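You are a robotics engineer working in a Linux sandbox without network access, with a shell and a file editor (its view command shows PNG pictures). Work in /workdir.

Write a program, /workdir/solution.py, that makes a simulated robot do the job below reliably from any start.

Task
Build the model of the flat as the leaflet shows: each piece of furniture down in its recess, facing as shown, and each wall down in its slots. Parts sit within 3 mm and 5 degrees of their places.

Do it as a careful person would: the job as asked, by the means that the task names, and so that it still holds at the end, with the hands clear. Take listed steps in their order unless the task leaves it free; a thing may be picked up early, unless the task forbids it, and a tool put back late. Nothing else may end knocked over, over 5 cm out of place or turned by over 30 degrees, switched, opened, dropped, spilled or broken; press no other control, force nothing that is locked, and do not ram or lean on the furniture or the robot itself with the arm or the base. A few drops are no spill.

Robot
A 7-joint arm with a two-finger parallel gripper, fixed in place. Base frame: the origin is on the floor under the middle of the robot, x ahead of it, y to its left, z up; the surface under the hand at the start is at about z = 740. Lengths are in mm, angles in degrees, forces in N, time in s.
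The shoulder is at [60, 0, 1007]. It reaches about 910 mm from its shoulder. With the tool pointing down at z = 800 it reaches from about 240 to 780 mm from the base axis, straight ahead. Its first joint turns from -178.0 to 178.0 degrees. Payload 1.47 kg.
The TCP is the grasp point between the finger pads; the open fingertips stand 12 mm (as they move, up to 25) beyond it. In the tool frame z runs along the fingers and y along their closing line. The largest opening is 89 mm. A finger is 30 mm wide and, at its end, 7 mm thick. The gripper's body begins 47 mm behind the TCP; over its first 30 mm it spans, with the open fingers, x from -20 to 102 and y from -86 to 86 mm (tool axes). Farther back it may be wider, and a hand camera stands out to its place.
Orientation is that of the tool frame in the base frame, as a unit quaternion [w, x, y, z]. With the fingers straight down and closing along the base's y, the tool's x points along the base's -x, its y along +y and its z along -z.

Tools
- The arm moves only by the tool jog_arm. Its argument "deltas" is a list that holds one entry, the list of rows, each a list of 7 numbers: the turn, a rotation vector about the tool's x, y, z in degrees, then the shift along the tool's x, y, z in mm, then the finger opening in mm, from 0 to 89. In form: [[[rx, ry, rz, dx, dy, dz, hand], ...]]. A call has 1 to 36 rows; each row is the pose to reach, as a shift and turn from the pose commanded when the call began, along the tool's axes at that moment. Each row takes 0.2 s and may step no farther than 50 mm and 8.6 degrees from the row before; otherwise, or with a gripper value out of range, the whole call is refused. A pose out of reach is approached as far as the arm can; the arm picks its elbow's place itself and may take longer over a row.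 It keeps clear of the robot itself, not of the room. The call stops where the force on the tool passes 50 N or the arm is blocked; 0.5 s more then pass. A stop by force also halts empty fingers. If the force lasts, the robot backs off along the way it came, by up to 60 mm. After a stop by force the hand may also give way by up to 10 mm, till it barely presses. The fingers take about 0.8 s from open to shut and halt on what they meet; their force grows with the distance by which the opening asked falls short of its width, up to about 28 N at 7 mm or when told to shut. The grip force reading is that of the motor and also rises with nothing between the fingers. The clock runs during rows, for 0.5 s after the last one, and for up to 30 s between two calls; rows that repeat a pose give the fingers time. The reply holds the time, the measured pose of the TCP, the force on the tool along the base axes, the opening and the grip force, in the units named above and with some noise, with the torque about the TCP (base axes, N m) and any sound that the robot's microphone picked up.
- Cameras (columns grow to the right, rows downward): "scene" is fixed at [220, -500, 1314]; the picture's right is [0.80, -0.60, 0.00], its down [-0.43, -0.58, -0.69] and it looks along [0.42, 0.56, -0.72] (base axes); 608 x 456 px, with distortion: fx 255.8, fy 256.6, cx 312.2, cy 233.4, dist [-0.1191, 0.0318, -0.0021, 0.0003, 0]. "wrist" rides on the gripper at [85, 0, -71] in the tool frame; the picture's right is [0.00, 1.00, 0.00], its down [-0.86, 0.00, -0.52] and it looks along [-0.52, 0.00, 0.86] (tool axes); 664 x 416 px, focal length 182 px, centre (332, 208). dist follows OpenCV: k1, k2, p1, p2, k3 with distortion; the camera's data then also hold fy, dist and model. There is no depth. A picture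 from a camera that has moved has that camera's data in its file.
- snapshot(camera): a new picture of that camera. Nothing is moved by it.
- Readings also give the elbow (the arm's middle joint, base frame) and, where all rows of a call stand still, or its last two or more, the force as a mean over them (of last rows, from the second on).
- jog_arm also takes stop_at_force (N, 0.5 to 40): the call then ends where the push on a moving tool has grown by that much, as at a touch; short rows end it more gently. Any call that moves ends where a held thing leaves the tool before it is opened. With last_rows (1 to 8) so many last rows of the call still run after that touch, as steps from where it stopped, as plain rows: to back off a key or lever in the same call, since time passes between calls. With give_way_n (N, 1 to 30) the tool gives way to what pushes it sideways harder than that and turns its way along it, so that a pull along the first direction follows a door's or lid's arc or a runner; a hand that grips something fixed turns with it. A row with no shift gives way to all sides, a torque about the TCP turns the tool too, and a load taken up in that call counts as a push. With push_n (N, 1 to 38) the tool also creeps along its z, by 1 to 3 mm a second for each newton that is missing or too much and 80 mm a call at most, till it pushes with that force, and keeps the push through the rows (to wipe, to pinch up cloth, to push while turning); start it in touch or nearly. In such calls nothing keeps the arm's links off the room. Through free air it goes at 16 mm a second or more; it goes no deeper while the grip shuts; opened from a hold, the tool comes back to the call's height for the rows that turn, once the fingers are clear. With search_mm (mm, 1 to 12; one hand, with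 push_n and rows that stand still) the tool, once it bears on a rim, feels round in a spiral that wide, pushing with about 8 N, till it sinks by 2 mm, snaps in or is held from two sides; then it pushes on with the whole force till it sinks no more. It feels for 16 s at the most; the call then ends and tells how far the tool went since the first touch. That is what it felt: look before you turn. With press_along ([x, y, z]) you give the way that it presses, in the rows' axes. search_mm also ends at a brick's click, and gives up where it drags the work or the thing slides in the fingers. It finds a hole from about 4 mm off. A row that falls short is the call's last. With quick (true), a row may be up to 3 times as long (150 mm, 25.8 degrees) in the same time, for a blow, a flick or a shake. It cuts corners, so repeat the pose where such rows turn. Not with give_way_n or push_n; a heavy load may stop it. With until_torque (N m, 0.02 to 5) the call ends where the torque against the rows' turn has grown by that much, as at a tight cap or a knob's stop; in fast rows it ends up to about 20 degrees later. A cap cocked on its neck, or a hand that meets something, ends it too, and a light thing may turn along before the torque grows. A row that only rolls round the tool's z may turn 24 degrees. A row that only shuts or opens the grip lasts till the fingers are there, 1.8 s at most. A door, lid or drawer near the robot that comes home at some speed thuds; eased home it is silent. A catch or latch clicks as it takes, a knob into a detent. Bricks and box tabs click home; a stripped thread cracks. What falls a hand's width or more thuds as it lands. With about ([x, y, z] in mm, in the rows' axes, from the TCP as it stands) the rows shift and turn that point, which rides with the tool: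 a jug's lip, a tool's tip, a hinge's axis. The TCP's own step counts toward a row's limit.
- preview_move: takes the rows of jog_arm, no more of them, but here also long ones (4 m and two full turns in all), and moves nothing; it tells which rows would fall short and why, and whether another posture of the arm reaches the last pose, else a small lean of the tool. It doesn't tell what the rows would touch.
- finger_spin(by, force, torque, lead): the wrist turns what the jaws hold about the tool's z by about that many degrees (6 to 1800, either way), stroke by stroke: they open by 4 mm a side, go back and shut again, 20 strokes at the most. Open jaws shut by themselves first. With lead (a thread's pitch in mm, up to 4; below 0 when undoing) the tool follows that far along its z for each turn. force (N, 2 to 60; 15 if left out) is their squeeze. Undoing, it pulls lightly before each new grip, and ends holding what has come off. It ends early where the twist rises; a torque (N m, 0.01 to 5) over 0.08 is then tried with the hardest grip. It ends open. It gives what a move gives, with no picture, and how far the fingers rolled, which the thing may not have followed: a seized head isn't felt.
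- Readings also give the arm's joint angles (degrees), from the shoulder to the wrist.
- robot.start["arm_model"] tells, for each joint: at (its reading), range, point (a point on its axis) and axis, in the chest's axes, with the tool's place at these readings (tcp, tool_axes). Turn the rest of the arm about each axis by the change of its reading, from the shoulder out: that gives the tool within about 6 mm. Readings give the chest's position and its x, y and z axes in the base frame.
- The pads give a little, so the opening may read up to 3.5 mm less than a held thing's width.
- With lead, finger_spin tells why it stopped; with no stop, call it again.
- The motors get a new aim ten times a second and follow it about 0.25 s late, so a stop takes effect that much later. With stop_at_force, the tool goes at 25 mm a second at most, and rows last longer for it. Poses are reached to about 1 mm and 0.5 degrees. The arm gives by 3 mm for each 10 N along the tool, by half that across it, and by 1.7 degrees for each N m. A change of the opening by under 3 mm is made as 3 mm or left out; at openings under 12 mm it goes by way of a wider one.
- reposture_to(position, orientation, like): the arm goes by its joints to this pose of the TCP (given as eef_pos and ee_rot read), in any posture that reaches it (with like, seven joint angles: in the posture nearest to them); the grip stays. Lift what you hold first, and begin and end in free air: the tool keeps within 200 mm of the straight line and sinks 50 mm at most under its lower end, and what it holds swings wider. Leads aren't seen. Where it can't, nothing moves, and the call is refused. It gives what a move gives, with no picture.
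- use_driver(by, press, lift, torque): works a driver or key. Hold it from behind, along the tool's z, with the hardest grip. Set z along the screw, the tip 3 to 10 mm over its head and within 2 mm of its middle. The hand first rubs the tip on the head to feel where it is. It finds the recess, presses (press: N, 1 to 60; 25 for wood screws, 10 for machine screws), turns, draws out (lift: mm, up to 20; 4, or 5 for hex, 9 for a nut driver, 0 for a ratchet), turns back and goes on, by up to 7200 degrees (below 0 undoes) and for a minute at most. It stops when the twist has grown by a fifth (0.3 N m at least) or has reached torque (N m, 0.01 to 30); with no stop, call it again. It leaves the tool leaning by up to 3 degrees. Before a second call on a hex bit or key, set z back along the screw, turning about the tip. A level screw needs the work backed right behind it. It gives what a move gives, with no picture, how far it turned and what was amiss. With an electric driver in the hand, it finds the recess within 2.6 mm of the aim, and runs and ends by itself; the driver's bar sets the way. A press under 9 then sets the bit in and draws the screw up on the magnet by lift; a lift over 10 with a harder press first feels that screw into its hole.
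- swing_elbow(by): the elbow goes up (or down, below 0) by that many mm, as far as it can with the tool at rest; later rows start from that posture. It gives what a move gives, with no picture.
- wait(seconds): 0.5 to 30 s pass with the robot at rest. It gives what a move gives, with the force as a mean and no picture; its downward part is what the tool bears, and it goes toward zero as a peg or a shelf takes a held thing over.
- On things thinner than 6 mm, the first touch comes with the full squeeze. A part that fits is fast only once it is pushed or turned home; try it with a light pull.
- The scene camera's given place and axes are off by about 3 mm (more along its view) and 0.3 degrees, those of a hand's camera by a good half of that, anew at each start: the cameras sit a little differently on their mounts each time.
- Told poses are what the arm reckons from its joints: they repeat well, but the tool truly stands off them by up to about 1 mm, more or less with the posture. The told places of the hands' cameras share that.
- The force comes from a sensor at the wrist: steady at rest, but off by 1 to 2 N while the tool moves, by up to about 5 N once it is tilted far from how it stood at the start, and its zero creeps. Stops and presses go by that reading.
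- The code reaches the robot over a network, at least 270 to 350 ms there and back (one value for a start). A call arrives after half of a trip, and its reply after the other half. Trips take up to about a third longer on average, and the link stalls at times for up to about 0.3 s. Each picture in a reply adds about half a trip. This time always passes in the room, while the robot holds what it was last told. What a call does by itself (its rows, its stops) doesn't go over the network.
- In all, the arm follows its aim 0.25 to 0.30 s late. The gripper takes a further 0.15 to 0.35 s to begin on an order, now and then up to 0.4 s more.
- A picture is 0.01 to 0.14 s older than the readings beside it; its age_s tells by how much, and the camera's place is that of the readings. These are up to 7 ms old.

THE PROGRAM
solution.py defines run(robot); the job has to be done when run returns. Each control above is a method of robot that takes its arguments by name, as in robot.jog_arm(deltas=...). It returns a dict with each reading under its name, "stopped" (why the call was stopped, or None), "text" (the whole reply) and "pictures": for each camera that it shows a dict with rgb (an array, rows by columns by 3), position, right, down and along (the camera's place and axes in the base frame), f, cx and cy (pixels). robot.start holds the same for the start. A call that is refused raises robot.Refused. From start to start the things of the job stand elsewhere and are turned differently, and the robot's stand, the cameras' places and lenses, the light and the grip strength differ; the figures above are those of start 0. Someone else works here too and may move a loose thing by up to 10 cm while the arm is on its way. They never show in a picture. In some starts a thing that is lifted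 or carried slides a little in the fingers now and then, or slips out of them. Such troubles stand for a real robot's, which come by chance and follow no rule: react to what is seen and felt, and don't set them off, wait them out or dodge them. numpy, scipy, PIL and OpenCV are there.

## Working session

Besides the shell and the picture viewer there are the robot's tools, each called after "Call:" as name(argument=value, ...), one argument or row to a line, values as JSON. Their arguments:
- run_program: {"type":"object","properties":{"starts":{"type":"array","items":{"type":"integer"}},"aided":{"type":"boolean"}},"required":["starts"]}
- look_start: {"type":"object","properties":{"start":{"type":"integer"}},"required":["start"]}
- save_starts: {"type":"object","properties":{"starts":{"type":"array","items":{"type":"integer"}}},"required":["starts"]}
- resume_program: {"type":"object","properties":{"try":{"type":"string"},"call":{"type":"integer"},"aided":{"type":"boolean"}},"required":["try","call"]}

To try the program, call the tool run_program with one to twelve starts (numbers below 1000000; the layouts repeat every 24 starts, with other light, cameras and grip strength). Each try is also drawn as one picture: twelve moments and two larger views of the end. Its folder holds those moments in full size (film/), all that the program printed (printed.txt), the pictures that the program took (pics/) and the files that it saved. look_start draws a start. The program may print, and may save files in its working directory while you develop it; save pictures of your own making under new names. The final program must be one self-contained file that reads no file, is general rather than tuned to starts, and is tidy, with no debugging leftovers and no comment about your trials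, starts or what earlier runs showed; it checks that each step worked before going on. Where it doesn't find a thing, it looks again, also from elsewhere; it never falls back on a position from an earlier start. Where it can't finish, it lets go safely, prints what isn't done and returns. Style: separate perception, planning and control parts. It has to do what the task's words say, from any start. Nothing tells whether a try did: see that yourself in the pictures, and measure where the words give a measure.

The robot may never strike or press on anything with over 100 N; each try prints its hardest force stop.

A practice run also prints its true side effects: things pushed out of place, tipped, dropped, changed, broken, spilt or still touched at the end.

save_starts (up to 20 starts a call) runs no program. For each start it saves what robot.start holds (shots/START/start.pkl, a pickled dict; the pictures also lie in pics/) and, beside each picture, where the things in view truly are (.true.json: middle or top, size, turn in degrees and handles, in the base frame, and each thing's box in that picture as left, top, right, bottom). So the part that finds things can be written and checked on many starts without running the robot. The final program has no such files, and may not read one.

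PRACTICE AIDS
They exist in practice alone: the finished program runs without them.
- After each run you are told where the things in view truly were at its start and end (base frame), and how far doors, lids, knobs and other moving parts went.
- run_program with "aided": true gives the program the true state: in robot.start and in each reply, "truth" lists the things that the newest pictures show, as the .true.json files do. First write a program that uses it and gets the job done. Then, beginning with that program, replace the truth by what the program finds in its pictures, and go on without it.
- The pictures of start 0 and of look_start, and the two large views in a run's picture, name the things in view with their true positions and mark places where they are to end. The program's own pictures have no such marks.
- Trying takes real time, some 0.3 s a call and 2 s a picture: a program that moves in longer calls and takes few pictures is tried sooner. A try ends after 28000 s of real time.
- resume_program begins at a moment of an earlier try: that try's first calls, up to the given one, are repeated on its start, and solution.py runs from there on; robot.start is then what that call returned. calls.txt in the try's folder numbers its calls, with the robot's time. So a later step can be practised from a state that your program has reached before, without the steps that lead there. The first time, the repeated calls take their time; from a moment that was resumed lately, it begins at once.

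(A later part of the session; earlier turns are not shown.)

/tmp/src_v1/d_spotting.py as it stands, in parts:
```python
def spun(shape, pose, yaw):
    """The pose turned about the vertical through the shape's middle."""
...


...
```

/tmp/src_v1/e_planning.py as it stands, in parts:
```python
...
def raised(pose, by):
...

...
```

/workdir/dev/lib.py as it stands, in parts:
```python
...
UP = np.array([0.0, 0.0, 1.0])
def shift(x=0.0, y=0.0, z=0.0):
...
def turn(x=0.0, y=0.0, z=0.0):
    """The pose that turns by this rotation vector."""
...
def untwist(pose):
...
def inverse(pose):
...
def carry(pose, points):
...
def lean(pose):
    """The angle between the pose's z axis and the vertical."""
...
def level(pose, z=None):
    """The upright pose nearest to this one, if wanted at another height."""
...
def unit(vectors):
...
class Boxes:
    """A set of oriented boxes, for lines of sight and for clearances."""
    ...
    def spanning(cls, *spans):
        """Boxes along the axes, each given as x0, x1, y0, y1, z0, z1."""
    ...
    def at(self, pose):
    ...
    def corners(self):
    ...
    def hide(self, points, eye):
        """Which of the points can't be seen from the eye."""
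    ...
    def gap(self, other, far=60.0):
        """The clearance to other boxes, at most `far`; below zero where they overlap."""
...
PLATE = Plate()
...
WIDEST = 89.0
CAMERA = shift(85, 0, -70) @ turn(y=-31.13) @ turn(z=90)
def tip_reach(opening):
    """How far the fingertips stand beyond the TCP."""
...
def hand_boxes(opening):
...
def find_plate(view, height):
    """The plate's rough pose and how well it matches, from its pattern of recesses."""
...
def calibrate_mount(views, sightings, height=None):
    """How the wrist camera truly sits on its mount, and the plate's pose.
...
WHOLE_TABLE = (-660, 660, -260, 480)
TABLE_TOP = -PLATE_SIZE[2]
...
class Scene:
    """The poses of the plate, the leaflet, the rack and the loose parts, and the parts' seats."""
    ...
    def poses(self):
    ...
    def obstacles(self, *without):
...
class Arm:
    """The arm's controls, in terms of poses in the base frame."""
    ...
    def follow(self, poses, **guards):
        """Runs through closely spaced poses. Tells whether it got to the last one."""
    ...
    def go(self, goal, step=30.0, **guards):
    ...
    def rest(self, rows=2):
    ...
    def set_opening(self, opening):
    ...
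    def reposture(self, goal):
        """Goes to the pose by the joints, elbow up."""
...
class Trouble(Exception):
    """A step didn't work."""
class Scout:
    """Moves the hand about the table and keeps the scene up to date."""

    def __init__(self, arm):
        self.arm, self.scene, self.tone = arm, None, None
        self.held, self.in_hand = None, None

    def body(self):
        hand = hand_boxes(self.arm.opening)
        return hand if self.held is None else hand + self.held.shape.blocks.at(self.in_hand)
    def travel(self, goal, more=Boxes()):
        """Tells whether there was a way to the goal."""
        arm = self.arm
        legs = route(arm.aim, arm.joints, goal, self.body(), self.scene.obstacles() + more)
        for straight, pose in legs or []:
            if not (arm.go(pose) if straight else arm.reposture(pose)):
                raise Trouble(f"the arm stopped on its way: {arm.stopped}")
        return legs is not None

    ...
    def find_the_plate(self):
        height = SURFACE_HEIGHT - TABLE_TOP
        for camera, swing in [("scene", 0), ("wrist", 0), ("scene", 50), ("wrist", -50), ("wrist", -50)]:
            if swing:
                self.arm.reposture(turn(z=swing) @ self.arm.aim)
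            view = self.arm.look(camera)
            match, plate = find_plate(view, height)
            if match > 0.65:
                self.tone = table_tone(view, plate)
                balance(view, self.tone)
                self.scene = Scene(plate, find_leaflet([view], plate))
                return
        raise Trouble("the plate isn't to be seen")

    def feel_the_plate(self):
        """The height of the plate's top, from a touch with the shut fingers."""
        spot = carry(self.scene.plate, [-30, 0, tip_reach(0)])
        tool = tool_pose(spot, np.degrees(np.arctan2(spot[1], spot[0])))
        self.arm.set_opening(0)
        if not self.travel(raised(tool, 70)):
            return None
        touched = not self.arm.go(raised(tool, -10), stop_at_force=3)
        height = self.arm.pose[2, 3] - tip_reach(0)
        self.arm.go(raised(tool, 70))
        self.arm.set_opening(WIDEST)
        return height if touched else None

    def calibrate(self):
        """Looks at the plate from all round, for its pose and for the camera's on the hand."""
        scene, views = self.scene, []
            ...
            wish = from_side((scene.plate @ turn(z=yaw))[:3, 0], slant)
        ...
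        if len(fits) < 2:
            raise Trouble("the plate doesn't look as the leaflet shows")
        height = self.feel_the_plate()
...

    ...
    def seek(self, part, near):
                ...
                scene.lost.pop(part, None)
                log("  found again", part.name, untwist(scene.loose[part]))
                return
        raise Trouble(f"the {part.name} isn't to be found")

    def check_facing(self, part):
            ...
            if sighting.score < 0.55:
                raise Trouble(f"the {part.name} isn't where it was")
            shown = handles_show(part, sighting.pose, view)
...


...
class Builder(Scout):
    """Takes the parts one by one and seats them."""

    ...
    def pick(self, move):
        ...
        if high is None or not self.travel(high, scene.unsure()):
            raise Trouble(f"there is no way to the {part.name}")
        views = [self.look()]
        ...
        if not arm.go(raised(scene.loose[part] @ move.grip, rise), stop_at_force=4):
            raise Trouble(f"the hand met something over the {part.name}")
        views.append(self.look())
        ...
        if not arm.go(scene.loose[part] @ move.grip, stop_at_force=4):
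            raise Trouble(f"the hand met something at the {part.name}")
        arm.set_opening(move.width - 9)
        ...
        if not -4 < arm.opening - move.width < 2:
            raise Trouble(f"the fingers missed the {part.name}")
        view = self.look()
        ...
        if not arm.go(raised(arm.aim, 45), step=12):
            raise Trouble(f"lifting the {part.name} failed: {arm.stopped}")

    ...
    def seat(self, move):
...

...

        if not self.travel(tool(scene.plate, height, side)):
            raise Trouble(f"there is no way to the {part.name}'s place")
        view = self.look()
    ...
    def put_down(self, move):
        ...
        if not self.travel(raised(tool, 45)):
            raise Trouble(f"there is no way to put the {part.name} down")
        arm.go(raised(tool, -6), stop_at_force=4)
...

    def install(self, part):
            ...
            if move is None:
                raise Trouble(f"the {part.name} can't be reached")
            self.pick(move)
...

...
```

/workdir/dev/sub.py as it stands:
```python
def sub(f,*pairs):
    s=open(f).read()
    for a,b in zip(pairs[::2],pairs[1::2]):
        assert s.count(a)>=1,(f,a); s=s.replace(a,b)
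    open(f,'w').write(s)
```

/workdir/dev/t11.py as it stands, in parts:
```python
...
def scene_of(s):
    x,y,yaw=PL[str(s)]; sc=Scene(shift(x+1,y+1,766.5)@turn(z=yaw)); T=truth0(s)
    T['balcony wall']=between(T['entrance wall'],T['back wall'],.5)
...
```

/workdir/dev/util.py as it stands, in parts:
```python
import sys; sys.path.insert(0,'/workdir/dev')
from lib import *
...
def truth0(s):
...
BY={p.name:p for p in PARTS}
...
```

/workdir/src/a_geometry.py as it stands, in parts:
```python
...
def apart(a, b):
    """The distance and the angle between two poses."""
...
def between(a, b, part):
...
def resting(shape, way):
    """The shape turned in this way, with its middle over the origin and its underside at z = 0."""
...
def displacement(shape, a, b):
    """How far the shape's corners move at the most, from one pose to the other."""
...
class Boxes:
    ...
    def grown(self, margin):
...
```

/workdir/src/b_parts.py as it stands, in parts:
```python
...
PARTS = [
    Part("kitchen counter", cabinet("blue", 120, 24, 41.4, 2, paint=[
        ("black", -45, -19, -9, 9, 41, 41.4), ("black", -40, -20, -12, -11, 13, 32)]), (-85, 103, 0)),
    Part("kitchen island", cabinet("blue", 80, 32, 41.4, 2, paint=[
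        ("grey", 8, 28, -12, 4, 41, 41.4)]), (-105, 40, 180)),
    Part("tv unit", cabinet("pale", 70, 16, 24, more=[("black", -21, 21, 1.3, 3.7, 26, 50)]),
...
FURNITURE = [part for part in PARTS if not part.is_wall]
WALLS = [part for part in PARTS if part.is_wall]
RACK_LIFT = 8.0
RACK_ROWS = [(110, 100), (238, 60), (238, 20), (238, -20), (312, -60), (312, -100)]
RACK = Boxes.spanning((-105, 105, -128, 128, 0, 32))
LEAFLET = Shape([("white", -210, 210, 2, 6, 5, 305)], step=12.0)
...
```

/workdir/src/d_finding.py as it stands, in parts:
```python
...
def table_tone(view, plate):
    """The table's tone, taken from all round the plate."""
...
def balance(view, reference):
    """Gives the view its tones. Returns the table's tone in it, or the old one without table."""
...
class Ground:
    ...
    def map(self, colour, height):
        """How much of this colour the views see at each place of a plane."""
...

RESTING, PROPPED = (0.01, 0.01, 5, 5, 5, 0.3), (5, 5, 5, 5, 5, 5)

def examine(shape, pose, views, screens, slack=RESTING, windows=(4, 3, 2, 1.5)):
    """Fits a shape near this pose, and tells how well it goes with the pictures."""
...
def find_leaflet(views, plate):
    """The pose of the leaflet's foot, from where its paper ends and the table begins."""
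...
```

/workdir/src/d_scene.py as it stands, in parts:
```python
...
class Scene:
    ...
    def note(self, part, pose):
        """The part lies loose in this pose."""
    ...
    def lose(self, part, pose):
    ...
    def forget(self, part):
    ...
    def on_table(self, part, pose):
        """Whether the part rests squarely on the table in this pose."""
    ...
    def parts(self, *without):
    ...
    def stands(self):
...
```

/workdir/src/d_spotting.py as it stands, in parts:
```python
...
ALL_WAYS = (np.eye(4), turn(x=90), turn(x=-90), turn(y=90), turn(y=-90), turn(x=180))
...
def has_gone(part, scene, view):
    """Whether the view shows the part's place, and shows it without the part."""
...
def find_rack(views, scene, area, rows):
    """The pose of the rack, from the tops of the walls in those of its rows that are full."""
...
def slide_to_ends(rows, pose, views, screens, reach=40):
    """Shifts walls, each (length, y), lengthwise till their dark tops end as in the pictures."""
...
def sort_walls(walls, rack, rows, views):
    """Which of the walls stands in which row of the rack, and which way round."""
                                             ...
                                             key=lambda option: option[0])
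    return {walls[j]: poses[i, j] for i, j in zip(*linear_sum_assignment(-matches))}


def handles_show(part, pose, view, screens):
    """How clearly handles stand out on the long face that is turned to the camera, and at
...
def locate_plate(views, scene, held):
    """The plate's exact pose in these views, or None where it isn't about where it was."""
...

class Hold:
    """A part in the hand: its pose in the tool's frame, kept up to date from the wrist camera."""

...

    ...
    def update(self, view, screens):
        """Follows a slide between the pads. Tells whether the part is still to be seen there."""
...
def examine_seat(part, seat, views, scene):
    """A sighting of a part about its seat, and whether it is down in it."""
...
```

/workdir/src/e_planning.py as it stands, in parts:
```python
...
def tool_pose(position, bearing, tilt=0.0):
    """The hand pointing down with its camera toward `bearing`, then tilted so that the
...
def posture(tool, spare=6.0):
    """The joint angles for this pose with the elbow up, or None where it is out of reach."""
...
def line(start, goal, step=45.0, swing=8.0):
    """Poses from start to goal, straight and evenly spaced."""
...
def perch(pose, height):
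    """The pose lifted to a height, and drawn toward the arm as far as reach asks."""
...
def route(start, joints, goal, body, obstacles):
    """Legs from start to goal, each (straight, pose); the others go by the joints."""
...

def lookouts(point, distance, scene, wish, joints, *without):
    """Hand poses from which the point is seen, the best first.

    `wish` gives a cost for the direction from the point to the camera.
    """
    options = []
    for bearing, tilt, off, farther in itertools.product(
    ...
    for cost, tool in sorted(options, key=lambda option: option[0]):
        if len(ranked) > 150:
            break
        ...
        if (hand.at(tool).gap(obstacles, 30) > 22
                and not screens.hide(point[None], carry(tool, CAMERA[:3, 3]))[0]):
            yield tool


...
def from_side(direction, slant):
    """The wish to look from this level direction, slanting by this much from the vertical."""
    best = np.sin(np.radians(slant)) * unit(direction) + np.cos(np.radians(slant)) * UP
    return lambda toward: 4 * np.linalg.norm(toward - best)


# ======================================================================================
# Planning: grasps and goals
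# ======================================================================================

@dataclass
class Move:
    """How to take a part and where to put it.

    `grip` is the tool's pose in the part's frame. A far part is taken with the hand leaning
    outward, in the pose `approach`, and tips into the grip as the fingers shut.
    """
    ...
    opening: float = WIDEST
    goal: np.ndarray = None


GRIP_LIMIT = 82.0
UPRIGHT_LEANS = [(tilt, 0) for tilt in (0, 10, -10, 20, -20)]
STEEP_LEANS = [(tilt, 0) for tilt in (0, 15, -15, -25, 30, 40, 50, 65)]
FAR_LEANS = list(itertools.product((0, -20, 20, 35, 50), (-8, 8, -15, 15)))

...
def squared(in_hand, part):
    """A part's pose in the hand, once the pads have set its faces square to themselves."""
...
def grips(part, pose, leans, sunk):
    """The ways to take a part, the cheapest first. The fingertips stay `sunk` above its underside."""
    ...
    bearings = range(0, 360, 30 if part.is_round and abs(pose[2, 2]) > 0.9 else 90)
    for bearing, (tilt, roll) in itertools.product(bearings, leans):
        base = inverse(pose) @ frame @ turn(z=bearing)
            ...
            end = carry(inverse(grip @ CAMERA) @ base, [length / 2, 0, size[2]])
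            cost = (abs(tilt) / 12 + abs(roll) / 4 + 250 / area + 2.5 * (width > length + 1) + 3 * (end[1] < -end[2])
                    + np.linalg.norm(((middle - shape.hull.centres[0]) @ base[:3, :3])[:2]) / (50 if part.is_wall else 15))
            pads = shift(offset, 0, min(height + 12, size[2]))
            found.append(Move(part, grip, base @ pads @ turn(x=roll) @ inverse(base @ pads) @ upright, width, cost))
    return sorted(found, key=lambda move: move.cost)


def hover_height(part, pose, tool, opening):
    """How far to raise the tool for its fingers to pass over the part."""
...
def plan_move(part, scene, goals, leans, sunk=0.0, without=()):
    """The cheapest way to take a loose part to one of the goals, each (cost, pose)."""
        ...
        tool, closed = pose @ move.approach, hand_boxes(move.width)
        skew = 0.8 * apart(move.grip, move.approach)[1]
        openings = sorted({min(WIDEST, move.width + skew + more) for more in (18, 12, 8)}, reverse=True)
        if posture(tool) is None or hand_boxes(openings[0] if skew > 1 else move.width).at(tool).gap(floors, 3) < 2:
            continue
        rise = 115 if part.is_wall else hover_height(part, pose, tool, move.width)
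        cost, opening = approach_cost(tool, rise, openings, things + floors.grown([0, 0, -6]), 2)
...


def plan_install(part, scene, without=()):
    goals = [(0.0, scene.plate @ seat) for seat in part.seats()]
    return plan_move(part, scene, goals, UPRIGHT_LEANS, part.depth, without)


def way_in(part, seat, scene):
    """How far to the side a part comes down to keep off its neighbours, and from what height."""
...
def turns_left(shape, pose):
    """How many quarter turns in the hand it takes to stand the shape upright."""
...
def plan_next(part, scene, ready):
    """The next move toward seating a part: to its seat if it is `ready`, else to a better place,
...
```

```bash
cd /workdir; cat > src/g_job.py <<'EOF'


# ======================================================================================
# The job: getting about and looking
# ======================================================================================

SURFACE_HEIGHT = 740.0
SURVEY_SPOTS = [(-330, 0), (90, 200), (290, 130), (480, 130), (480, -100), (290, -100), (100, -150)]
FURTHER_SPOTS = [(400, 330), (-500, -100), (-500, 150), (-330, 300), (-100, -170), (-80, 190), (560, 20), (380, 20)]


class Scout:
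    """Moves the hand about the table and keeps the scene up to date."""

    def __init__(self, arm):
        self.arm, self.scene, self.tone, self.hold = arm, None, None, None
        self.faced, self.fallen = set(), set()

    def load(self):
        """What the hand carries, in the tool's frame."""
        return Boxes() if self.hold is None else self.hold.part.shape.blocks.at(self.hold.pose)

    def travel(self, goal, more=Boxes()):
        """Tells whether there was a way to the goal."""
        arm = self.arm
        legs = route(arm.aim, arm.joints, goal, hand_boxes(arm.opening) + self.load(), self.scene.obstacles() + more)
        for straight, pose in legs or []:
            if not (arm.go(pose) if straight else arm.reposture(pose)):
                raise Trouble(f"the arm stopped on its way: {arm.stopped}")
        return legs is not None

    def look(self):
        view = self.arm.look()
        self.tone = balance(view, self.tone)
        return view

    def look_at(self, points, distance, wish, *without):
        """A view of the points, or None where there is no place to look from."""
        unsure = self.scene.unsure()
        for tool in itertools.islice(lookouts(points, distance, self.scene, wish, self.arm.joints, *without), 8):
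            if self.travel(tool, unsure):
                return self.look()
        return None

    def look_down_on(self, spots, distance=290):
        views = [self.look_at(carry(self.scene.table, [[x, y, 0]]), distance, from_above) for x, y in spots]
        return [view for view in views if view is not None]

    def find_the_plate(self):
        height = SURFACE_HEIGHT - TABLE_TOP
        for camera, swing in [("scene", 0), ("wrist", 0), ("scene", 50), ("wrist", -50), ("wrist", -50)]:
            if swing:
                self.arm.reposture(turn(z=swing) @ self.arm.aim)
            view = self.arm.look(camera)
            match, plate = find_plate(view, height)
            if match > 0.65:
                self.tone = table_tone(view, plate)
                balance(view, self.tone)
                self.scene = Scene(plate, plate, find_leaflet([view], plate))
                return
        raise Trouble("the plate isn't to be seen")

    def feel_the_plate(self):
        """The height of the plate's top, from a touch with the shut fingers."""
        spot = carry(self.scene.plate, [-30, 0, tip_reach(0)])
        tool = tool_pose(spot, np.degrees(np.arctan2(spot[1], spot[0])))
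        self.arm.set_opening(0)
        height = None
        if self.travel(raised(tool, 70)):
            if not self.arm.go(raised(tool, -10), stop_at_force=3):
                height = self.arm.pose[2, 3] - tip_reach(0)
            self.arm.go(raised(tool, 70))
        self.arm.set_opening(WIDEST)
        return height

    def calibrate(self):
        """Looks at the plate from all round, for its pose and for the camera's on the hand."""
        scene, views = self.scene, []
        for yaw, slant, distance in [(180, 25, 270), (250, 30, 230), (290, 10, 280), (0, 25, 260), (90, 10, 230)]:
            wish = from_side((scene.plate @ turn(z=yaw))[:3, 0], slant)
            views.append(self.look_at(scene.plate[None, :3, 3], distance, wish))
        views = [view for view in views if view is not None]
        self.tone = np.median([table_tone(view, scene.plate) for view in views], axis=0)
        for view in views:
            self.tone = balance(view, self.tone)
        scene.plate = fit_pose(PLATE, scene.plate, views, [0.01, 0.01, 3, 8, 8, 0.01], windows=(8, 6, 4, 2)).pose
        scene.leaflet = find_leaflet(views, scene.plate)
        fits = [(view, fit_pose(PLATE, scene.plate, [view], [1, 1, 1, 5, 5, 5])) for view in views]
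        fits = [(view, fit) for view, fit in fits if fit.count > 200 and fit.share > 0.7]
        if len(fits) < 2:
            raise Trouble("the plate doesn't look as the leaflet shows")
        height = self.feel_the_plate()
        self.arm.mount, scene.plate = calibrate_mount(
            [view for view, _ in fits], [inverse(view.pose) @ fit.pose for view, fit in fits], height)
        log("mount", untwist(self.arm.mount), len(fits), "felt", height, "plate", untwist(scene.plate)[2:], "leaflet", untwist(inverse(scene.plate) @ scene.leaflet)[2:5])
        scene.table = scene.plate
        for view in views:
            view.pose = view.told @ self.arm.mount
        return views

    def survey(self):
        self.find_the_plate()
        scene, views = self.scene, self.calibrate()
        for spots in (SURVEY_SPOTS, FURTHER_SPOTS):
            if len(scene.loose) < len(PARTS):
                views += self.look_down_on(spots)
                if scene.rack is None:
                    self.note_the_rack(views)
                spot(FURNITURE, views, scene, WHOLE_TABLE)
        scene.surveyed = True
        log("missing", [p.name for p in PARTS if p not in scene.loose])

    def note_the_rack(self, views):
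        """Finds the rack, and which wall stands where in it."""
        scene = self.scene
        sighting = find_rack(views, scene, WHOLE_TABLE, RACK_ROWS)
        if sighting is None or sighting.score < 0.55:
            return
        scene.rack = sighting.pose
        sides = [self.look_at(carry(scene.rack, [[0, 30 * side, 100]]), 220, from_side(side * scene.rack[:3, 1], 25))
                 for side in (1, -1)]
        scene.racked = sort_walls(WALLS, scene.rack, RACK_ROWS, views + [view for view in sides if view])
        for part, place in scene.racked.items():
            scene.note(part, scene.rack @ place)
        log("walls", [(p.name[:5], *np.round(untwist(scene.racked[p])[[2, 4]]).tolist()) for p in WALLS])

    def find_the_rack_again(self, views, area):
        scene = self.scene
        rows = [(part.shape.size[0], place[1, 3]) for part, place in scene.racked.items()]
        sighting = find_rack(views, scene, area, rows)
        if sighting is not None and sighting.score > 0.6:
            rack = sighting.pose
            if rack[:3, 0] @ scene.rack[:3, 0] < 0:
                rack = rack @ shift(y=2 * np.mean(rows, axis=0)[1]) @ turn(z=180)
            scene.rack = rack
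            for part, place in scene.racked.items():
                scene.note(part, rack @ place)

    def seek(self, part):
        """Looks for a part: round where it was last seen, then all over the table."""
        scene, views = self.scene, []
        x, y, _ = carry(inverse(scene.table), scene.lost.get(part, scene.plate)[:3, 3])
        self.faced.discard(part)
        for spots, area in [([(x - 50, y + 30), (x + 50, y - 50)], (x - 220, x + 220, y - 220, y + 220)),
                            ([(0, 0)] + SURVEY_SPOTS, WHOLE_TABLE), (FURTHER_SPOTS, WHOLE_TABLE)]:
            views += self.look_down_on(spots, 250)
            if part in scene.racked:
                self.find_the_rack_again(views, area)
            elif part.is_wall and scene.rack is None:
                self.note_the_rack(views)
            elif part in self.fallen or spots is FURTHER_SPOTS:
                self.fallen.add(part)
                spot([part], views, scene, area, ALL_WAYS, (False, True))
            else:
                spot([part], views, scene, area)
            if part in scene.loose:
                log("  found again", part.name, untwist(scene.loose[part]))
                return
        raise Trouble(f"the {part.name} isn't to be found")

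    def sight(self, part, views):
        """Fits a loose part to fresh views, of which the last has to show it."""
        scene = self.scene
        pose, screens = scene.loose[part], scene.screens(part)
        squarely = part in scene.racked or scene.on_table(part, pose)
        if part.is_wall:
            pose = slide_to_ends([(part.shape.size[0], 0)], pose, views, screens)
        sighting = examine(part.shape, pose, views[-1:], screens, RESTING if squarely else NEARLY)
        log("  sight", untwist(inverse(scene.loose[part]) @ sighting.pose), sighting.edges, sighting.colours)
        if sighting.score < 0.55:
            scene.lose(part, pose)
            raise Trouble(f"the {part.name} isn't where it was")
        if len(views) > 1 and not (part.is_wall or part.handles or len(part.turns) > 1):
            same, other = (examine(part.shape, spun(part.shape, sighting.pose, yaw), views, screens) for yaw in (0, 180))
            log("  ways", same.score, other.score)
            sighting = other if other.score > same.score + 0.03 else sighting
        moved = displacement(part.shape, scene.loose[part], sighting.pose)
        scene.note(part, sighting.pose)
        if moved > 10:
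            raise Trouble(f"the {part.name} isn't quite where it was")

    def check_surroundings(self, view):
        scene = self.scene
        gone = [part for part in FURNITURE if part in scene.loose and has_gone(part, scene, view)]
        for part in gone:
            scene.lose(part, scene.loose[part])
        if gone:
            raise Trouble(f"the {gone[0].name} has been moved")

    def check_facing(self, part):
        """Tells the front of a plain cabinet, and which end is up, by its handles."""
        scene, (end, front, top), height = self.scene, part.shape.high, part.handles[0][1]
        plain = []
        for side in (-1, 1):
            pose = scene.loose[part]
            face = carry(pose, [[x, side * (front + 1), z] for x in (-end, end) for z in (height - 28, height + 8)])
            view = self.look_at(face, 170, squarely_from(side * pose[:3, 1]), part)
            if view is None:
                continue
            self.sight(part, [view])
            shown = handles_show(part, scene.loose[part], view, scene.screens(part))
            log("  handles", side, shown)
            if shown is not None and shown[0] > 5:
                over = abs(shown[1] - (top - height)) < abs(shown[1] - height) and part in self.fallen
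                pose = spun(part.shape, scene.loose[part], 180 * (side > 0))
                scene.note(part, pose @ shift(z=top) @ turn(y=180) if over else pose)
                self.faced.add(part)
                return
            if shown is not None and shown[0] < 3.5:
                plain.append(side)
        if len(plain) == 1 and part not in self.fallen:
            scene.note(part, spun(part.shape, scene.loose[part], 180 * (plain[0] < 0)))
            self.faced.add(part)


# ======================================================================================
# The job: handling the parts
# ======================================================================================

NUDGES = [(0, 0), (0, 0), (1.5, 0), (-1.5, 0), (0, 1.2), (0, -1.2), (3, 0), (-3, 0)]


class Builder(Scout):
    """Takes the parts one by one and seats them."""

    def __init__(self, arm):
        super().__init__(arm)
        self.move, self.origin, self.setbacks = None, None, 0

    def pick(self, move):
        arm, scene, part = self.arm, self.scene, move.part
        rise = hover_height(part, scene.loose[part], scene.loose[part] @ move.approach, move.opening)
        high = perch(raised(scene.loose[part] @ move.approach, rise), scene.plate[2, 3] + 125)
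        if high is None or not self.travel(high, scene.unsure()):
            raise Trouble(f"there is no way to the {part.name}")
        views = [self.look()]
        self.check_surroundings(views[0])
        self.sight(part, views)
        arm.ask = move.opening
        if not arm.go(raised(scene.loose[part] @ move.approach, rise), stop_at_force=4):
            raise Trouble(f"the hand met something over the {part.name}")
        arm.set_opening(move.opening)
        views.append(self.look())
        self.check_surroundings(views[1])
        self.sight(part, views)
        if not arm.go(scene.loose[part] @ move.approach, stop_at_force=4):
            raise Trouble(f"the hand met something at the {part.name}")
        arm.set_opening(move.width - 9)
        log("  grip", arm.opening, "of", move.width, arm.force, "tilt", 180 - lean(arm.pose), move.grip[:3, 3])
        if not -4 < arm.opening - move.width < 2.5:
            scene.lose(part, scene.loose[part])
            raise Trouble(f"the fingers missed the {part.name}")
        views.append(self.look())
        self.origin, screens = scene.loose[part], scene.screens(part)
        pose = gripped_pose(part, self.origin, views, screens)
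        scene.forget(part)
        self.hold = Hold(part, squared(inverse(views[-1].tool) @ pose, part), arm.opening, views[-1], screens)
        self.move, self.setbacks = move, 0
        if not arm.go(raised(arm.aim, 45), step=12):
            raise Trouble(f"lifting the {part.name} failed: {arm.stopped}")

    def withdraw(self):
        """Opens a little, rises clear of everything and opens wide."""
        arm, things = self.arm, self.scene.obstacles()
        if arm.ask < arm.opening - 3:
            arm.set_opening(arm.opening + 7)
        self.hold = None
        rise = next((up for up in range(0, 150, 10) if min(
            hand_boxes(opening).at(raised(arm.aim, up)).gap(things, 25) for opening in (arm.opening, WIDEST)) > 20), 150)
        if rise:
            arm.go(raised(arm.aim, rise), step=15)
        arm.set_opening(WIDEST)

    def check_hold(self):
        """A view, in which the held part has been seen in the fingers."""
        view = self.look()
        if not self.hold.update(view, self.scene.screens()):
            self.setbacks += 1
            raise Trouble(f"the {self.hold.part.name} doesn't sit well in the fingers")
        return view

    def take_aim(self):
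        """The plate's pose as the hand's camera sees it from here."""
        view, scene = self.check_hold(), self.scene
        plate = locate_plate([view], scene, self.load().at(view.tool))
        if plate is None:
            raise Trouble("the plate isn't where it was")
        scene.plate = level(plate, scene.plate[2, 3])
        return plate

    def insert(self, seat):
        """Lowers the held part into this pose, giving way to the rim. Tells whether it got in."""
        arm, depth = self.arm, self.hold.part.depth
        tool = seat @ inverse(self.hold.pose)

        def height():
            return (arm.pose - tool)[2, 3]

        arm.follow(line(arm.aim, raised(tool, depth + 3), 3) + [raised(tool, depth + 3)] * 2)
        hanging = arm.force
        for _ in range(5):
            reached = arm.go(raised(tool, -4), step=1.3, stop_at_force=5)
            touch = height()
            log("  insert", round(touch, 1), reached, untwist(inverse(seat) @ arm.pose @ self.hold.pose), arm.force - hanging)
            if touch < 1.2:
                return True
            arm.follow([raised(tool, touch - 2)] * 4)
            push = (arm.force - hanging) * [1, 1, 0]
            log("  press", round(height(), 1), arm.force - hanging)
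            tool = shift(*np.clip(push / 4, -0.7, 0.7)) @ tool
            if touch - height() < 0.7 and np.linalg.norm(push) < 1:
                break
            arm.follow([raised(tool, height() + 0.3)] * 2)
        return height() < depth - 3.5

    def seat(self):
        arm, scene, part, seat = self.arm, self.scene, self.move.part, self.move.seat
        side, height = way_in(part, seat, scene)

        def above(plate, up):
            return plate @ shift(*side, part.depth + up) @ seat @ inverse(self.hold.pose)

        if not self.travel(above(scene.plate, height)):
            raise Trouble(f"there is no way to the {part.name}'s place")
        plate = self.take_aim()
        if not (arm.go(above(plate, height)) and arm.go(above(plate, 4), stop_at_force=4)):
            raise Trouble(f"the {part.name} met something on its way down")
        for along, across in NUDGES:
            plate = self.take_aim()
            sideways = unit(arm.aim[:3, 1] * [1, 1, 0])
            if self.insert(shift(*(along * np.cross(sideways, UP) + across * sideways)) @ plate @ seat):
                break
            arm.go(raised(arm.aim, 4 + max(0, (plate - arm.pose @ self.hold.pose)[2, 3])), step=3)
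        else:
            raise Trouble(f"the {part.name} doesn't go in")
        scene.seated[part] = seat
        scene.racked.pop(part, None)
        self.withdraw()
        self.check_seat(part)

    def check_seat(self, part):
        scene, seat = self.scene, self.scene.plate @ self.scene.seated[part]
        if part.is_wall:
            outward = seat[:3, 1] * np.sign((seat - scene.plate)[:3, 3] @ seat[:3, 1])
            view = self.look_at(carry(seat, [[0, 0, 85]]), 220, either_side(outward, 35), part)
        else:
            view = self.look()
        if view is not None:
            sighting, down = examine_seat(part, seat, [view], scene)
            if not down:
                self.fallen.add(part) if sighting.score < 0.5 else None
                (scene.lose if sighting.score < 0.5 else scene.note)(part, sighting.pose)
                raise Trouble(f"the {part.name} isn't down in its place")

    def put_down(self, goal):
        arm, scene, part = self.arm, self.scene, self.hold.part
        if not self.travel(raised(goal @ inverse(self.hold.pose), 45)):
            raise Trouble(f"there is no way to put the {part.name} down")
        view = self.look()
        self.hold.update(view, scene.screens())
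        self.check_surroundings(view) if self.setbacks < 2 else None
        tool = goal @ inverse(self.hold.pose)
        arm.go(raised(tool, 45))
        arm.go(raised(tool, 6), stop_at_force=4) and arm.go(raised(tool, -6), step=1.5, stop_at_force=4)
        log("  put down", untwist(inverse(goal) @ arm.pose @ self.hold.pose))
        scene.note(part, goal)
        self.withdraw()

    def step(self, part):
        """Does the next thing that brings this part nearer to its seat."""
        scene = self.scene
        if self.hold is None:
            for lost in [other for other in PARTS if other in scene.lost and other is not part]:
                try:
                    self.seek(lost)
                except Trouble:
                    scene.forget(lost)
            if part not in scene.loose:
                self.seek(part)
            if part.handles and part not in self.faced and turns_left(part.shape, scene.loose[part]) == 0:
                self.check_facing(part)
            ready = turns_left(part.shape, scene.loose[part]) == 0 and (part in self.faced or not part.handles)
            move = plan_next(part, scene, ready)
            if move is None:
                raise Trouble(f"the {part.name} can't be reached")
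            log("  move", move.part.name, "seat" if move.seat is not None else "aside", round(move.cost, 1))
            self.pick(move)
        if self.setbacks >= 2:
            self.put_down(self.origin)
        elif self.move.seat is None:
            self.put_down(self.move.goal)
        else:
            self.seat()

    def recover(self):
        """After a step that failed: gets the hand clear, and finds out whether it still holds."""
        arm, scene = self.arm, self.scene
        if self.hold is not None:
            arm.rest(4)
            if arm.opening > self.hold.opening - 3:
                self.setbacks += 1
                underside = self.load().at(arm.aim).corners()[:, 2].min()
                arm.go(raised(arm.aim, max(0, scene.plate[2, 3] + 30 - underside)), step=12)
                return
            scene.lose(self.hold.part, arm.pose @ self.hold.pose)
            scene.racked.pop(self.hold.part, None)
            self.fallen.add(self.hold.part)
        self.withdraw()

    def install(self, part):
        troubled = False
        for _ in range(10):
            try:
                if troubled:
                    self.recover()
                if part in self.scene.seated:
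                    return
                log(part.name)
                troubled = False
                self.step(part)
            except Trouble as trouble:
                log("TROUBLE", trouble)
                troubled = True

    def inspect(self):
        """Looks at the model from all round."""
        scene, centre = self.scene, carry(self.scene.plate, [[0, 0, 90]])
        wishes = [from_side((scene.plate @ turn(z=yaw))[:3, 0], 30) for yaw in (215, 325)] + [from_above]
        views = [view for view in (self.look_at(centre, 240, wish) for wish in wishes) if view is not None]
        for part, seat in list(scene.seated.items()):
            log(part.name)
            examine_seat(part, scene.plate @ seat, views, scene)

    def build(self):
        self.survey()
        for part in PARTS:
            self.install(part)
        self.inspect()


def run(robot):
    builder = Builder(Arm(robot))
    builder.build()
    print("not seated:", [part.name for part in PARTS if part not in builder.scene.seated])
EOF
python3 - <<'EOF'
import sys; sys.path.insert(0,'/workdir/dev')
from sub import sub
sub('src/b_parts.py','RACK = Boxes.spanning((-105, 105, -128, 128, 0, 32))','RACK = Boxes.spanning((-128, 128, -105, 105, -RACK_LIFT, 32 - RACK_LIFT))')
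sub('src/d_finding.py','RESTING, PROPPED = (0.01, 0.01, 5, 5, 5, 0.3), (5, 5, 5, 5, 5, 5)','RESTING, NEARLY, PROPPED = (0.01, 0.01, 5, 5, 5, 0.3), (1, 1, 5, 5, 5, 1), (5, 5, 5, 5, 5, 5)')
sub('src/d_spotting.py','    return {walls[j]: poses[i, j] for','    return {walls[j]: inverse(rack) @ poses[i, j] for',
'''class Hold:''','''def gripped_pose(part, pose, views, screens):
    """The pose of a part that has just been gripped. The views from the way down tell its
    height, and the last one how the pads have shifted it."""
    if not part.is_wall:
        pose = examine(part.shape, pose, views, screens, (0.01, 0.01, 1, 2, 2, 1), (3, 2, 1.5)).pose
    log("  parallax z", pose[2, 3])
    return examine(part.shape, pose, views[-1:], screens, (0.01, 0.01, 2, 2, 2, 0.01), (3, 2, 1.5)).pose


class Hold:''')
sub('src/e_planning.py',
'''def lookouts(point, distance, scene, wish, joints, *without):
    """Hand poses from which the point is seen, the best first.

    `wish` gives a cost for the direction from the point to the camera.
    """
    options = []''','''def lookouts(points, distance, scene, wish, joints, *without):
    """Hand poses from which the points are seen, the best first.

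    `wish` gives a cost for the direction from their middle to the camera.
    """
    point, options = points.mean(0), []''',
'if len(ranked) > 150:','if len(ranked) > 150 or cost == np.inf:',
'not screens.hide(point[None], carry(tool, CAMERA[:3, 3]))[0]):','not screens.hide(points, carry(tool, CAMERA[:3, 3])).any()):',
'''    return lambda toward: 4 * np.linalg.norm(toward - best)
''','''    return lambda toward: 4 * np.linalg.norm(toward - best)


def either_side(direction, slant):
    near, far = from_side(direction, slant), from_side(-direction, slant)
    return lambda toward: min(near(toward), far(toward) + 0.5)


def squarely_from(direction):
    """The wish to see an upright face well, or not at all."""
    wish = from_side(direction, 50)
    return lambda toward: wish(toward) if toward @ direction > 0.42 else np.inf
''',
'    goal: np.ndarray = None\n','    goal: np.ndarray = None\n    seat: np.ndarray = None\n',
'''    return plan_move(part, scene, goals, UPRIGHT_LEANS, part.depth, without)''',
'''    move = plan_move(part, scene, goals, UPRIGHT_LEANS, part.depth, without)
    return move and replace(move, seat=inverse(scene.plate) @ move.goal)''')
sub('dev/t11.py','sc=Scene(shift(x+1,y+1,766.5)@turn(z=yaw));','P=shift(x+1,y+1,767.3)@turn(z=yaw); sc=Scene(P,P);')
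EOF
cat > build.sh <<'EOF'
#!/bin/bash
# ./build.sh [extras]   dev build;   ./build.sh final   strips the log lines
cd /workdir; cat $(ls src/*.py | LC_ALL=C sort) > /tmp/all.py
cat /tmp/all.py dev/x_log.py > dev/lib.py
if [ "$1" = final ]; then grep -v '^ *log(' /tmp/all.py > solution.py; else cat dev/lib.py "$@" > solution.py; fi
EOF
cat > dev/x_log.py <<'EOF'


_LOG = [None]
def log(*words):
    np.set_printoptions(precision=2, suppress=True, linewidth=200)
    if _LOG[0] is not None:
        print(*[np.round(w, 2) if isinstance(w, (float, np.ndarray)) else w for w in words], file=_LOG[0], flush=True)
EOF
cat > dev/x_rec.py <<'EOF'


# ---- development recorder
import pickle, sys as _sys, traceback, time as _time
_REC = dict(views=[], fits=[], states=[])
_fit_pose, _look, _run, _step = fit_pose, Arm.look, run, Builder.step
_names = {id(p.shape): p.name for p in PARTS}
_calls = [0]
class _P(pickle.Pickler):
    def persistent_id(self, o):
        return o.name if isinstance(o, Part) else None
def _dump(b):
    import io
    f = io.BytesIO()
    _P(f).dump(dict(scene=b.scene.__dict__, tone=b.tone, faced=b.faced, fallen=b.fallen, mount=b.arm.mount, offsets=b.arm.offsets, aim=b.arm.aim, ask=b.arm.ask))
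    return f.getvalue()
def _step2(self, part):
    if self.hold is None:
        _REC["states"].append((_calls[0], part.name, _dump(self))); log("  @call", _calls[0], "cpu", round(_time.process_time()), "wall", round(_time.time() - _T0))
    return _step(self, part)
def _look2(self, camera="wrist"):
    v = _look(self, camera)
    if camera == "wrist":
        v.index = len(_REC["views"]); _REC["views"].append(dict(told=v.told, opening=self.opening, mount=self.mount, focal=v.focal, centre=v.centre, call=_calls[0]))
        log("  view", v.index) if _VIEWLOG else None
    return v
_VIEWLOG = True
def fit_pose(shape, pose, views, slack, screens=Boxes(), *a, **k):
    f = _fit_pose(shape, pose, views, slack, screens, *a, **k)
    names = [fr.name for fr in traceback.extract_stack()][-6:-1]
    if "spot" not in names and "examine_both_ways" not in names:
        _REC["fits"].append(dict(name=_names.get(id(shape), type(shape).__name__), by=names, views=[getattr(v, "index", None) for v in views], pose=pose, out=f.pose, share=f.share, screens=(screens.axes, screens.centres, screens.halves)))
    return f
Arm.look, Builder.step = _look2, _step2
class _Counting:
    def __init__(self, r): self._r = r
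    def __getattr__(self, k):
        a = getattr(self._r, k)
        if k in ("start", "Refused"): return a
        def f(*x, **y):
            _calls[0] += 1
            return a(*x, **y)
        return f
def run(robot):
    global _T0
    _T0 = _time.time(); _LOG[0] = open("log.txt", "w")
    try:
        _run(_Counting(robot))
    except BaseException:
        log(traceback.format_exc()); raise
    finally:
        pickle.dump(_REC, open("rec.pkl", "wb"))
EOF
cat > dev/p.sh <<'EOF'
#!/bin/bash
sed 's/np.float64//g; s/  */ /g; s/-0\. /0 /g; s/-0\.\]/0]/g; s/\([ []\)0\. /\10 /g; s/\[ /[/g; s/ \]/]/g; s/\([ -[]\)0\.\([0-9]\)/\1.\2/g' /workdir/runs/$1/log.txt | cut -c1-${2:-170}
EOF
./build.sh dev/x_rec.py; python3 -m pyflakes solution.py 2>/dev/null | head; time python3 dev/t11.py 7 9 10 1 17
```

```text
7 1 chen counter  c2.5 t20 w24/42 @9,-0,38 | washstand  c3.8 t20 w20/28 @-9,0,38 | bathtub aside(t0 c5.5) c0.5 t0 w30/48 @0,0,34 | wardrobe  c1.3 t10 w24/42 @4,0,62
9 2 kitchen counter:NONE | sofa  c3.4 t10 w34/52 @-28,-0,36 | washstand aside(t40 c9.7) c0.3 t0 w20/38 @-0,0,34 | balcony wall  c2.8 t10 w6/24 @76,0,104 | back wall  c2.2 t10 w6/24 @56,-0,94
10 2 chen counter aside(t0 c5.6) c0.3 t0 w24/42 @-0,-0,34 | bed  c2.7 t10 w46/64 @0,4,35
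1 1 washstand aside(t50 c9.2) c0.3 t0 w20/38 @0,0,34 | balcony wall  c2.9 t10 w6/24 @-84,0,104 | back wall  c4.1 t20 w6/24 @-108,0,93
17 1 washstand  c2.1 t10 w20/38 @-4,0,46 | bathtub aside(t40 c8.7) c0.5 t0 w30/48 @-0,-0,34 | larder  c3.7 t10 w70/88 @-0,3,59
real	0m8.289s
user	0m8.331s
sys	0m0.072s
```

```bash
cd /workdir; cat > dev/t23.py <<'EOF'
from t11 import *
sc=scene_of(9); p=BY['kitchen counter']; po=sc.loose[p]
things,floors=sc.parts(p)+sc.stands().grown(4),sc.floors()
for lean_ in itertools.product((0,20,35,50,60),(0,-8,8,-15,15,-22,22)):
    G=grips(p,po,[lean_],0); ok=[m for m in G if posture(po@m.approach) is not None]
    ok2=[m for m in ok if posture(raised(po@m.approach,hover_height(p,po,po@m.approach,24))) is not None]
    if ok: print(lean_,len(G),len(ok),len(ok2),[(round(hand_boxes(50).at(po@m.approach).gap(floors,9),1),round(hand_boxes(50).at(po@m.approach).gap(things,9),1),round(m.cost,1)) for m in ok2][:4], posture(po@ok[0].approach))
EOF
python3 dev/t23.py
```

```text
(20, -22) 28 2 2 [(4.8, -6.8, np.float64(10.5)), (9.0, -6.8, np.float64(10.6))] [-32.51  72.47   0.    43.87  13.08  35.89 -74.16]
(35, -22) 28 6 6 [(4.7, -0.8, np.float64(10.2)), (6.0, -0.3, np.float64(10.2)), (4.7, -11.8, np.float64(11.0)), (6.0, -11.8, np.float64(11.0))] [-33.33  75.37   0.    41.14  39.75  34.86 -96.75]
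(50, -22) 14 2 2 [(4.4, -13.5, np.float64(12.4)), (4.4, -10.9, np.float64(13.3))] [ -37.79   75.9     0.     42.34   65.5    42.02 -121.04]
(60, -22) 10 1 1 [(4.1, -5.1, np.float64(14.2))] [ -42.05   79.23    0.     39.4    76.12   51.36 -130.91]
```

```bash
cd /workdir; python3 - <<'EOF'
import sys; sys.path.insert(0,'/workdir/dev')
from sub import sub
sub('src/e_planning.py',
'''    `grip` is the tool's pose in the part's frame. A far part is taken with the hand leaning
    outward, in the pose `approach`, and tips into the grip as the fingers shut.''',
'''    `grip` is the tool's pose in the part's frame. A far part is taken with the hand askew, in
    the pose `approach`, and turns into the grip as the fingers shut.''',
'''    seat: np.ndarray = None

''','''    seat: np.ndarray = None

    @property
    def skew(self):
        return apart(self.grip, self.approach)[1]

''',
'''UPRIGHT_LEANS = [(tilt, 0) for tilt in (0, 10, -10, 20, -20)]
STEEP_LEANS = [(tilt, 0) for tilt in (0, 15, -15, -25, 30, 40, 50, 65)]
FAR_LEANS = list(itertools.product((0, -20, 20, 35, 50), (-8, 8, -15, 15)))''',
'''# A lean of the hand is a tilt about the closing line, a roll across it and a turn about the vertical.
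UPRIGHT_LEANS = [(tilt, 0, 0) for tilt in (0, 10, -10, 20, -20)]
STEEP_LEANS = [(tilt, 0, 0) for tilt in (0, 15, -15, -25, 30, 40, 50, 65)]
FAR_LEANS = list(itertools.product((0, 20, 35, 50), (0, -8, 8, -15, 15), (0, -25, 25)))''',
'for bearing, (tilt, roll) in','for bearing, (tilt, roll, yaw) in',
'abs(roll) / 4 + 250','abs(roll) / 4 + abs(yaw) / 10 + 250',
'''            pads = shift(offset, 0, min(height + 12, size[2]))
            found.append(Move(part, grip, base @ pads @ turn(x=roll) @ inverse(base @ pads) @ upright, width, cost))''',
'''            pads = base @ shift(*carry(inverse(base), middle))
            approach = pads @ turn(z=yaw) @ turn(x=roll) @ inverse(pads) @ (upright if roll or yaw else grip)
            found.append(Move(part, grip, approach, width, cost))''',
'''        skew = 0.8 * apart(move.grip, move.approach)[1]
        openings = sorted({min(WIDEST, move.width + skew + more) for more in (18, 12, 8)}, reverse=True)
        if posture(tool) is None or hand_boxes(openings[0] if skew > 1 else move.width).at(tool).gap(floors, 3) < 2:
            continue
''','''        openings = sorted({min(WIDEST, move.width + 0.8 * move.skew + more) for more in (18, 12, 8)}, reverse=True)
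        if posture(tool) is None or closed.at(tool).gap(floors, 3) < 2:
            continue
        if move.skew > 1 and (hand_boxes(openings[0]).at(tool).gap(floors, 3) < 2 or openings[-1] == WIDEST
                              or part.shape.hull.at(tool @ inverse(move.grip)).gap(things, 5) < 4):
            continue
''')
sub('src/g_job.py','''        pose = gripped_pose(part, self.origin, views, screens)
''','''        pose = self.origin if move.skew > 1 else gripped_pose(part, self.origin, views, screens)
''')
EOF
cat > dev/t11.py <<'EOF'
from util import *
PL=json.load(open('dev/plates.json'))
def scene_of(s):
    x,y,yaw=PL[str(s)]; P=shift(x+1,y+1,767.3)@turn(z=yaw); sc=Scene(P,P); T=truth0(s)
    T['balcony wall']=between(T['entrance wall'],T['back wall'],.5)
    sc.loose={p:T[p.name] for p in PARTS}; sc.leaflet=sc.plate@shift(-40,265,-27.3)
    return sc
def play(sc,p,out,verbose=False):
    for k in range(6):
        m=plan_next(p,sc,turns_left(p.shape,sc.loose[p])==0)
        if m is None: out.append(p.name+':NONE'); del sc.loose[p]; return
        tool=sc.loose[m.part]@m.approach
        if m.seat is None or m.cost>4 or verbose: out.append(f"{m.part.name[-12:]} {'aside' if m.seat is None else ''} c{m.cost:.1f} t{180-lean(tool):.0f}>{180-lean(m.goal@m.grip):.0f} sk{m.skew:.0f} w{m.width:.0f}/{m.opening:.0f}")
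        if m.seat is not None: del sc.loose[p]; sc.seated[p]=m.seat; return
        sc.loose[m.part]=m.goal
if __name__=='__main__':
  for s in map(int,sys.argv[1:]):
    sc=scene_of(s); out=[]; t0=time.time()
    for p in PARTS: play(sc,p,out)
    print(s,round(time.time()-t0),' | '.join(out),flush=True)
EOF
cat > dev/t24.py <<'EOF'
from t11 import *
for p in FURNITURE:
    for wi,way in enumerate(ALL_WAYS[1:]):
        res=[]; t0=time.time()
        for yaw in (10,100,200):
            sc=scene_of(3); sc.loose={q:o for q,o in sc.loose.items() if q.is_wall}
            sc.loose[p]=sc.table@shift(300,-20,TABLE_TOP)@turn(z=yaw)@resting(p.shape,way); out=[]
            play(sc,p,out); res.append('X' if any('NONE' in o for o in out) else str(len(out)))
        print(p.name[-8:],wi+1,''.join(res),round(time.time()-t0),end=' | ',flush=True)
    print()
EOF
./build.sh dev/x_rec.py; python3 dev/t11.py 7 9 10 1 17; timeout 500 python3 dev/t24.py
```

```text
7 2 bathtub aside c5.5 t15>0 sk15 w30/60
9 15 larder aside c6.2 t0>0 sk0 w24/42 | kitchen counter:NONE | washstand aside c9.6 t40>40 sk0 w34/42
10 2 chen counter aside c5.6 t8>0 sk8 w24/48
1 1 washstand aside c9.0 t50>50 sk0 w20/38 | back wall  c4.1 t20>20 sk0 w6/24
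17 1 bathtub aside c8.7 t40>40 sk0 w66/84
 counter 1 222 1 |  counter 2 222 1 |  counter 3 111 1 |  counter 4 111 1 |  counter 5 222 1 | 
n island 1 111 1 | n island 2 111 1 | n island 3 111 1 | n island 4 111 1 | n island 5 222 1 | 
tv unit 1 XXX 1 | tv unit 2 XXX 1 | tv unit 3 111 1 | tv unit 4 111 1 | tv unit 5 222 1 | 
ee table 1 1X1 2 | ee table 2 XX1 3 | ee table 3 XXX 4 | ee table 4 X1X 3 | ee table 5 XXX 6 | 
sofa 1 222 1 | sofa 2 XXX 1 | sofa 3 111 0 | sofa 4 111 0 | sofa 5 222 1 | 
desk 1 111 0 | desk 2 111 0 | desk 3 111 1 | desk 4 111 1 | desk 5 222 1 | 
ashstand 1 111 0 | ashstand 2 111 0 | ashstand 3 111 0 | ashstand 4 111 0 | ashstand 5 222 1 | 
bathtub 1 111 1 | bathtub 2 111 1 | bathtub 3 111 1 | bathtub 4 111 1 | bathtub 5 222 1 | 
bed 1 111 0 | bed 2 111 0 | bed 3 111 1 | bed 4 111 1 | bed 5 222 1 | 
wardrobe 1 111 1 | wardrobe 2 111 1 | wardrobe 3 111 1 | wardrobe 4 111 1 | wardrobe 5 222 2 | 
larder 1 111 1 | larder 2 111 1 | larder 3 111 1 | larder 4 111 1 | larder 5 222 2 | 
```

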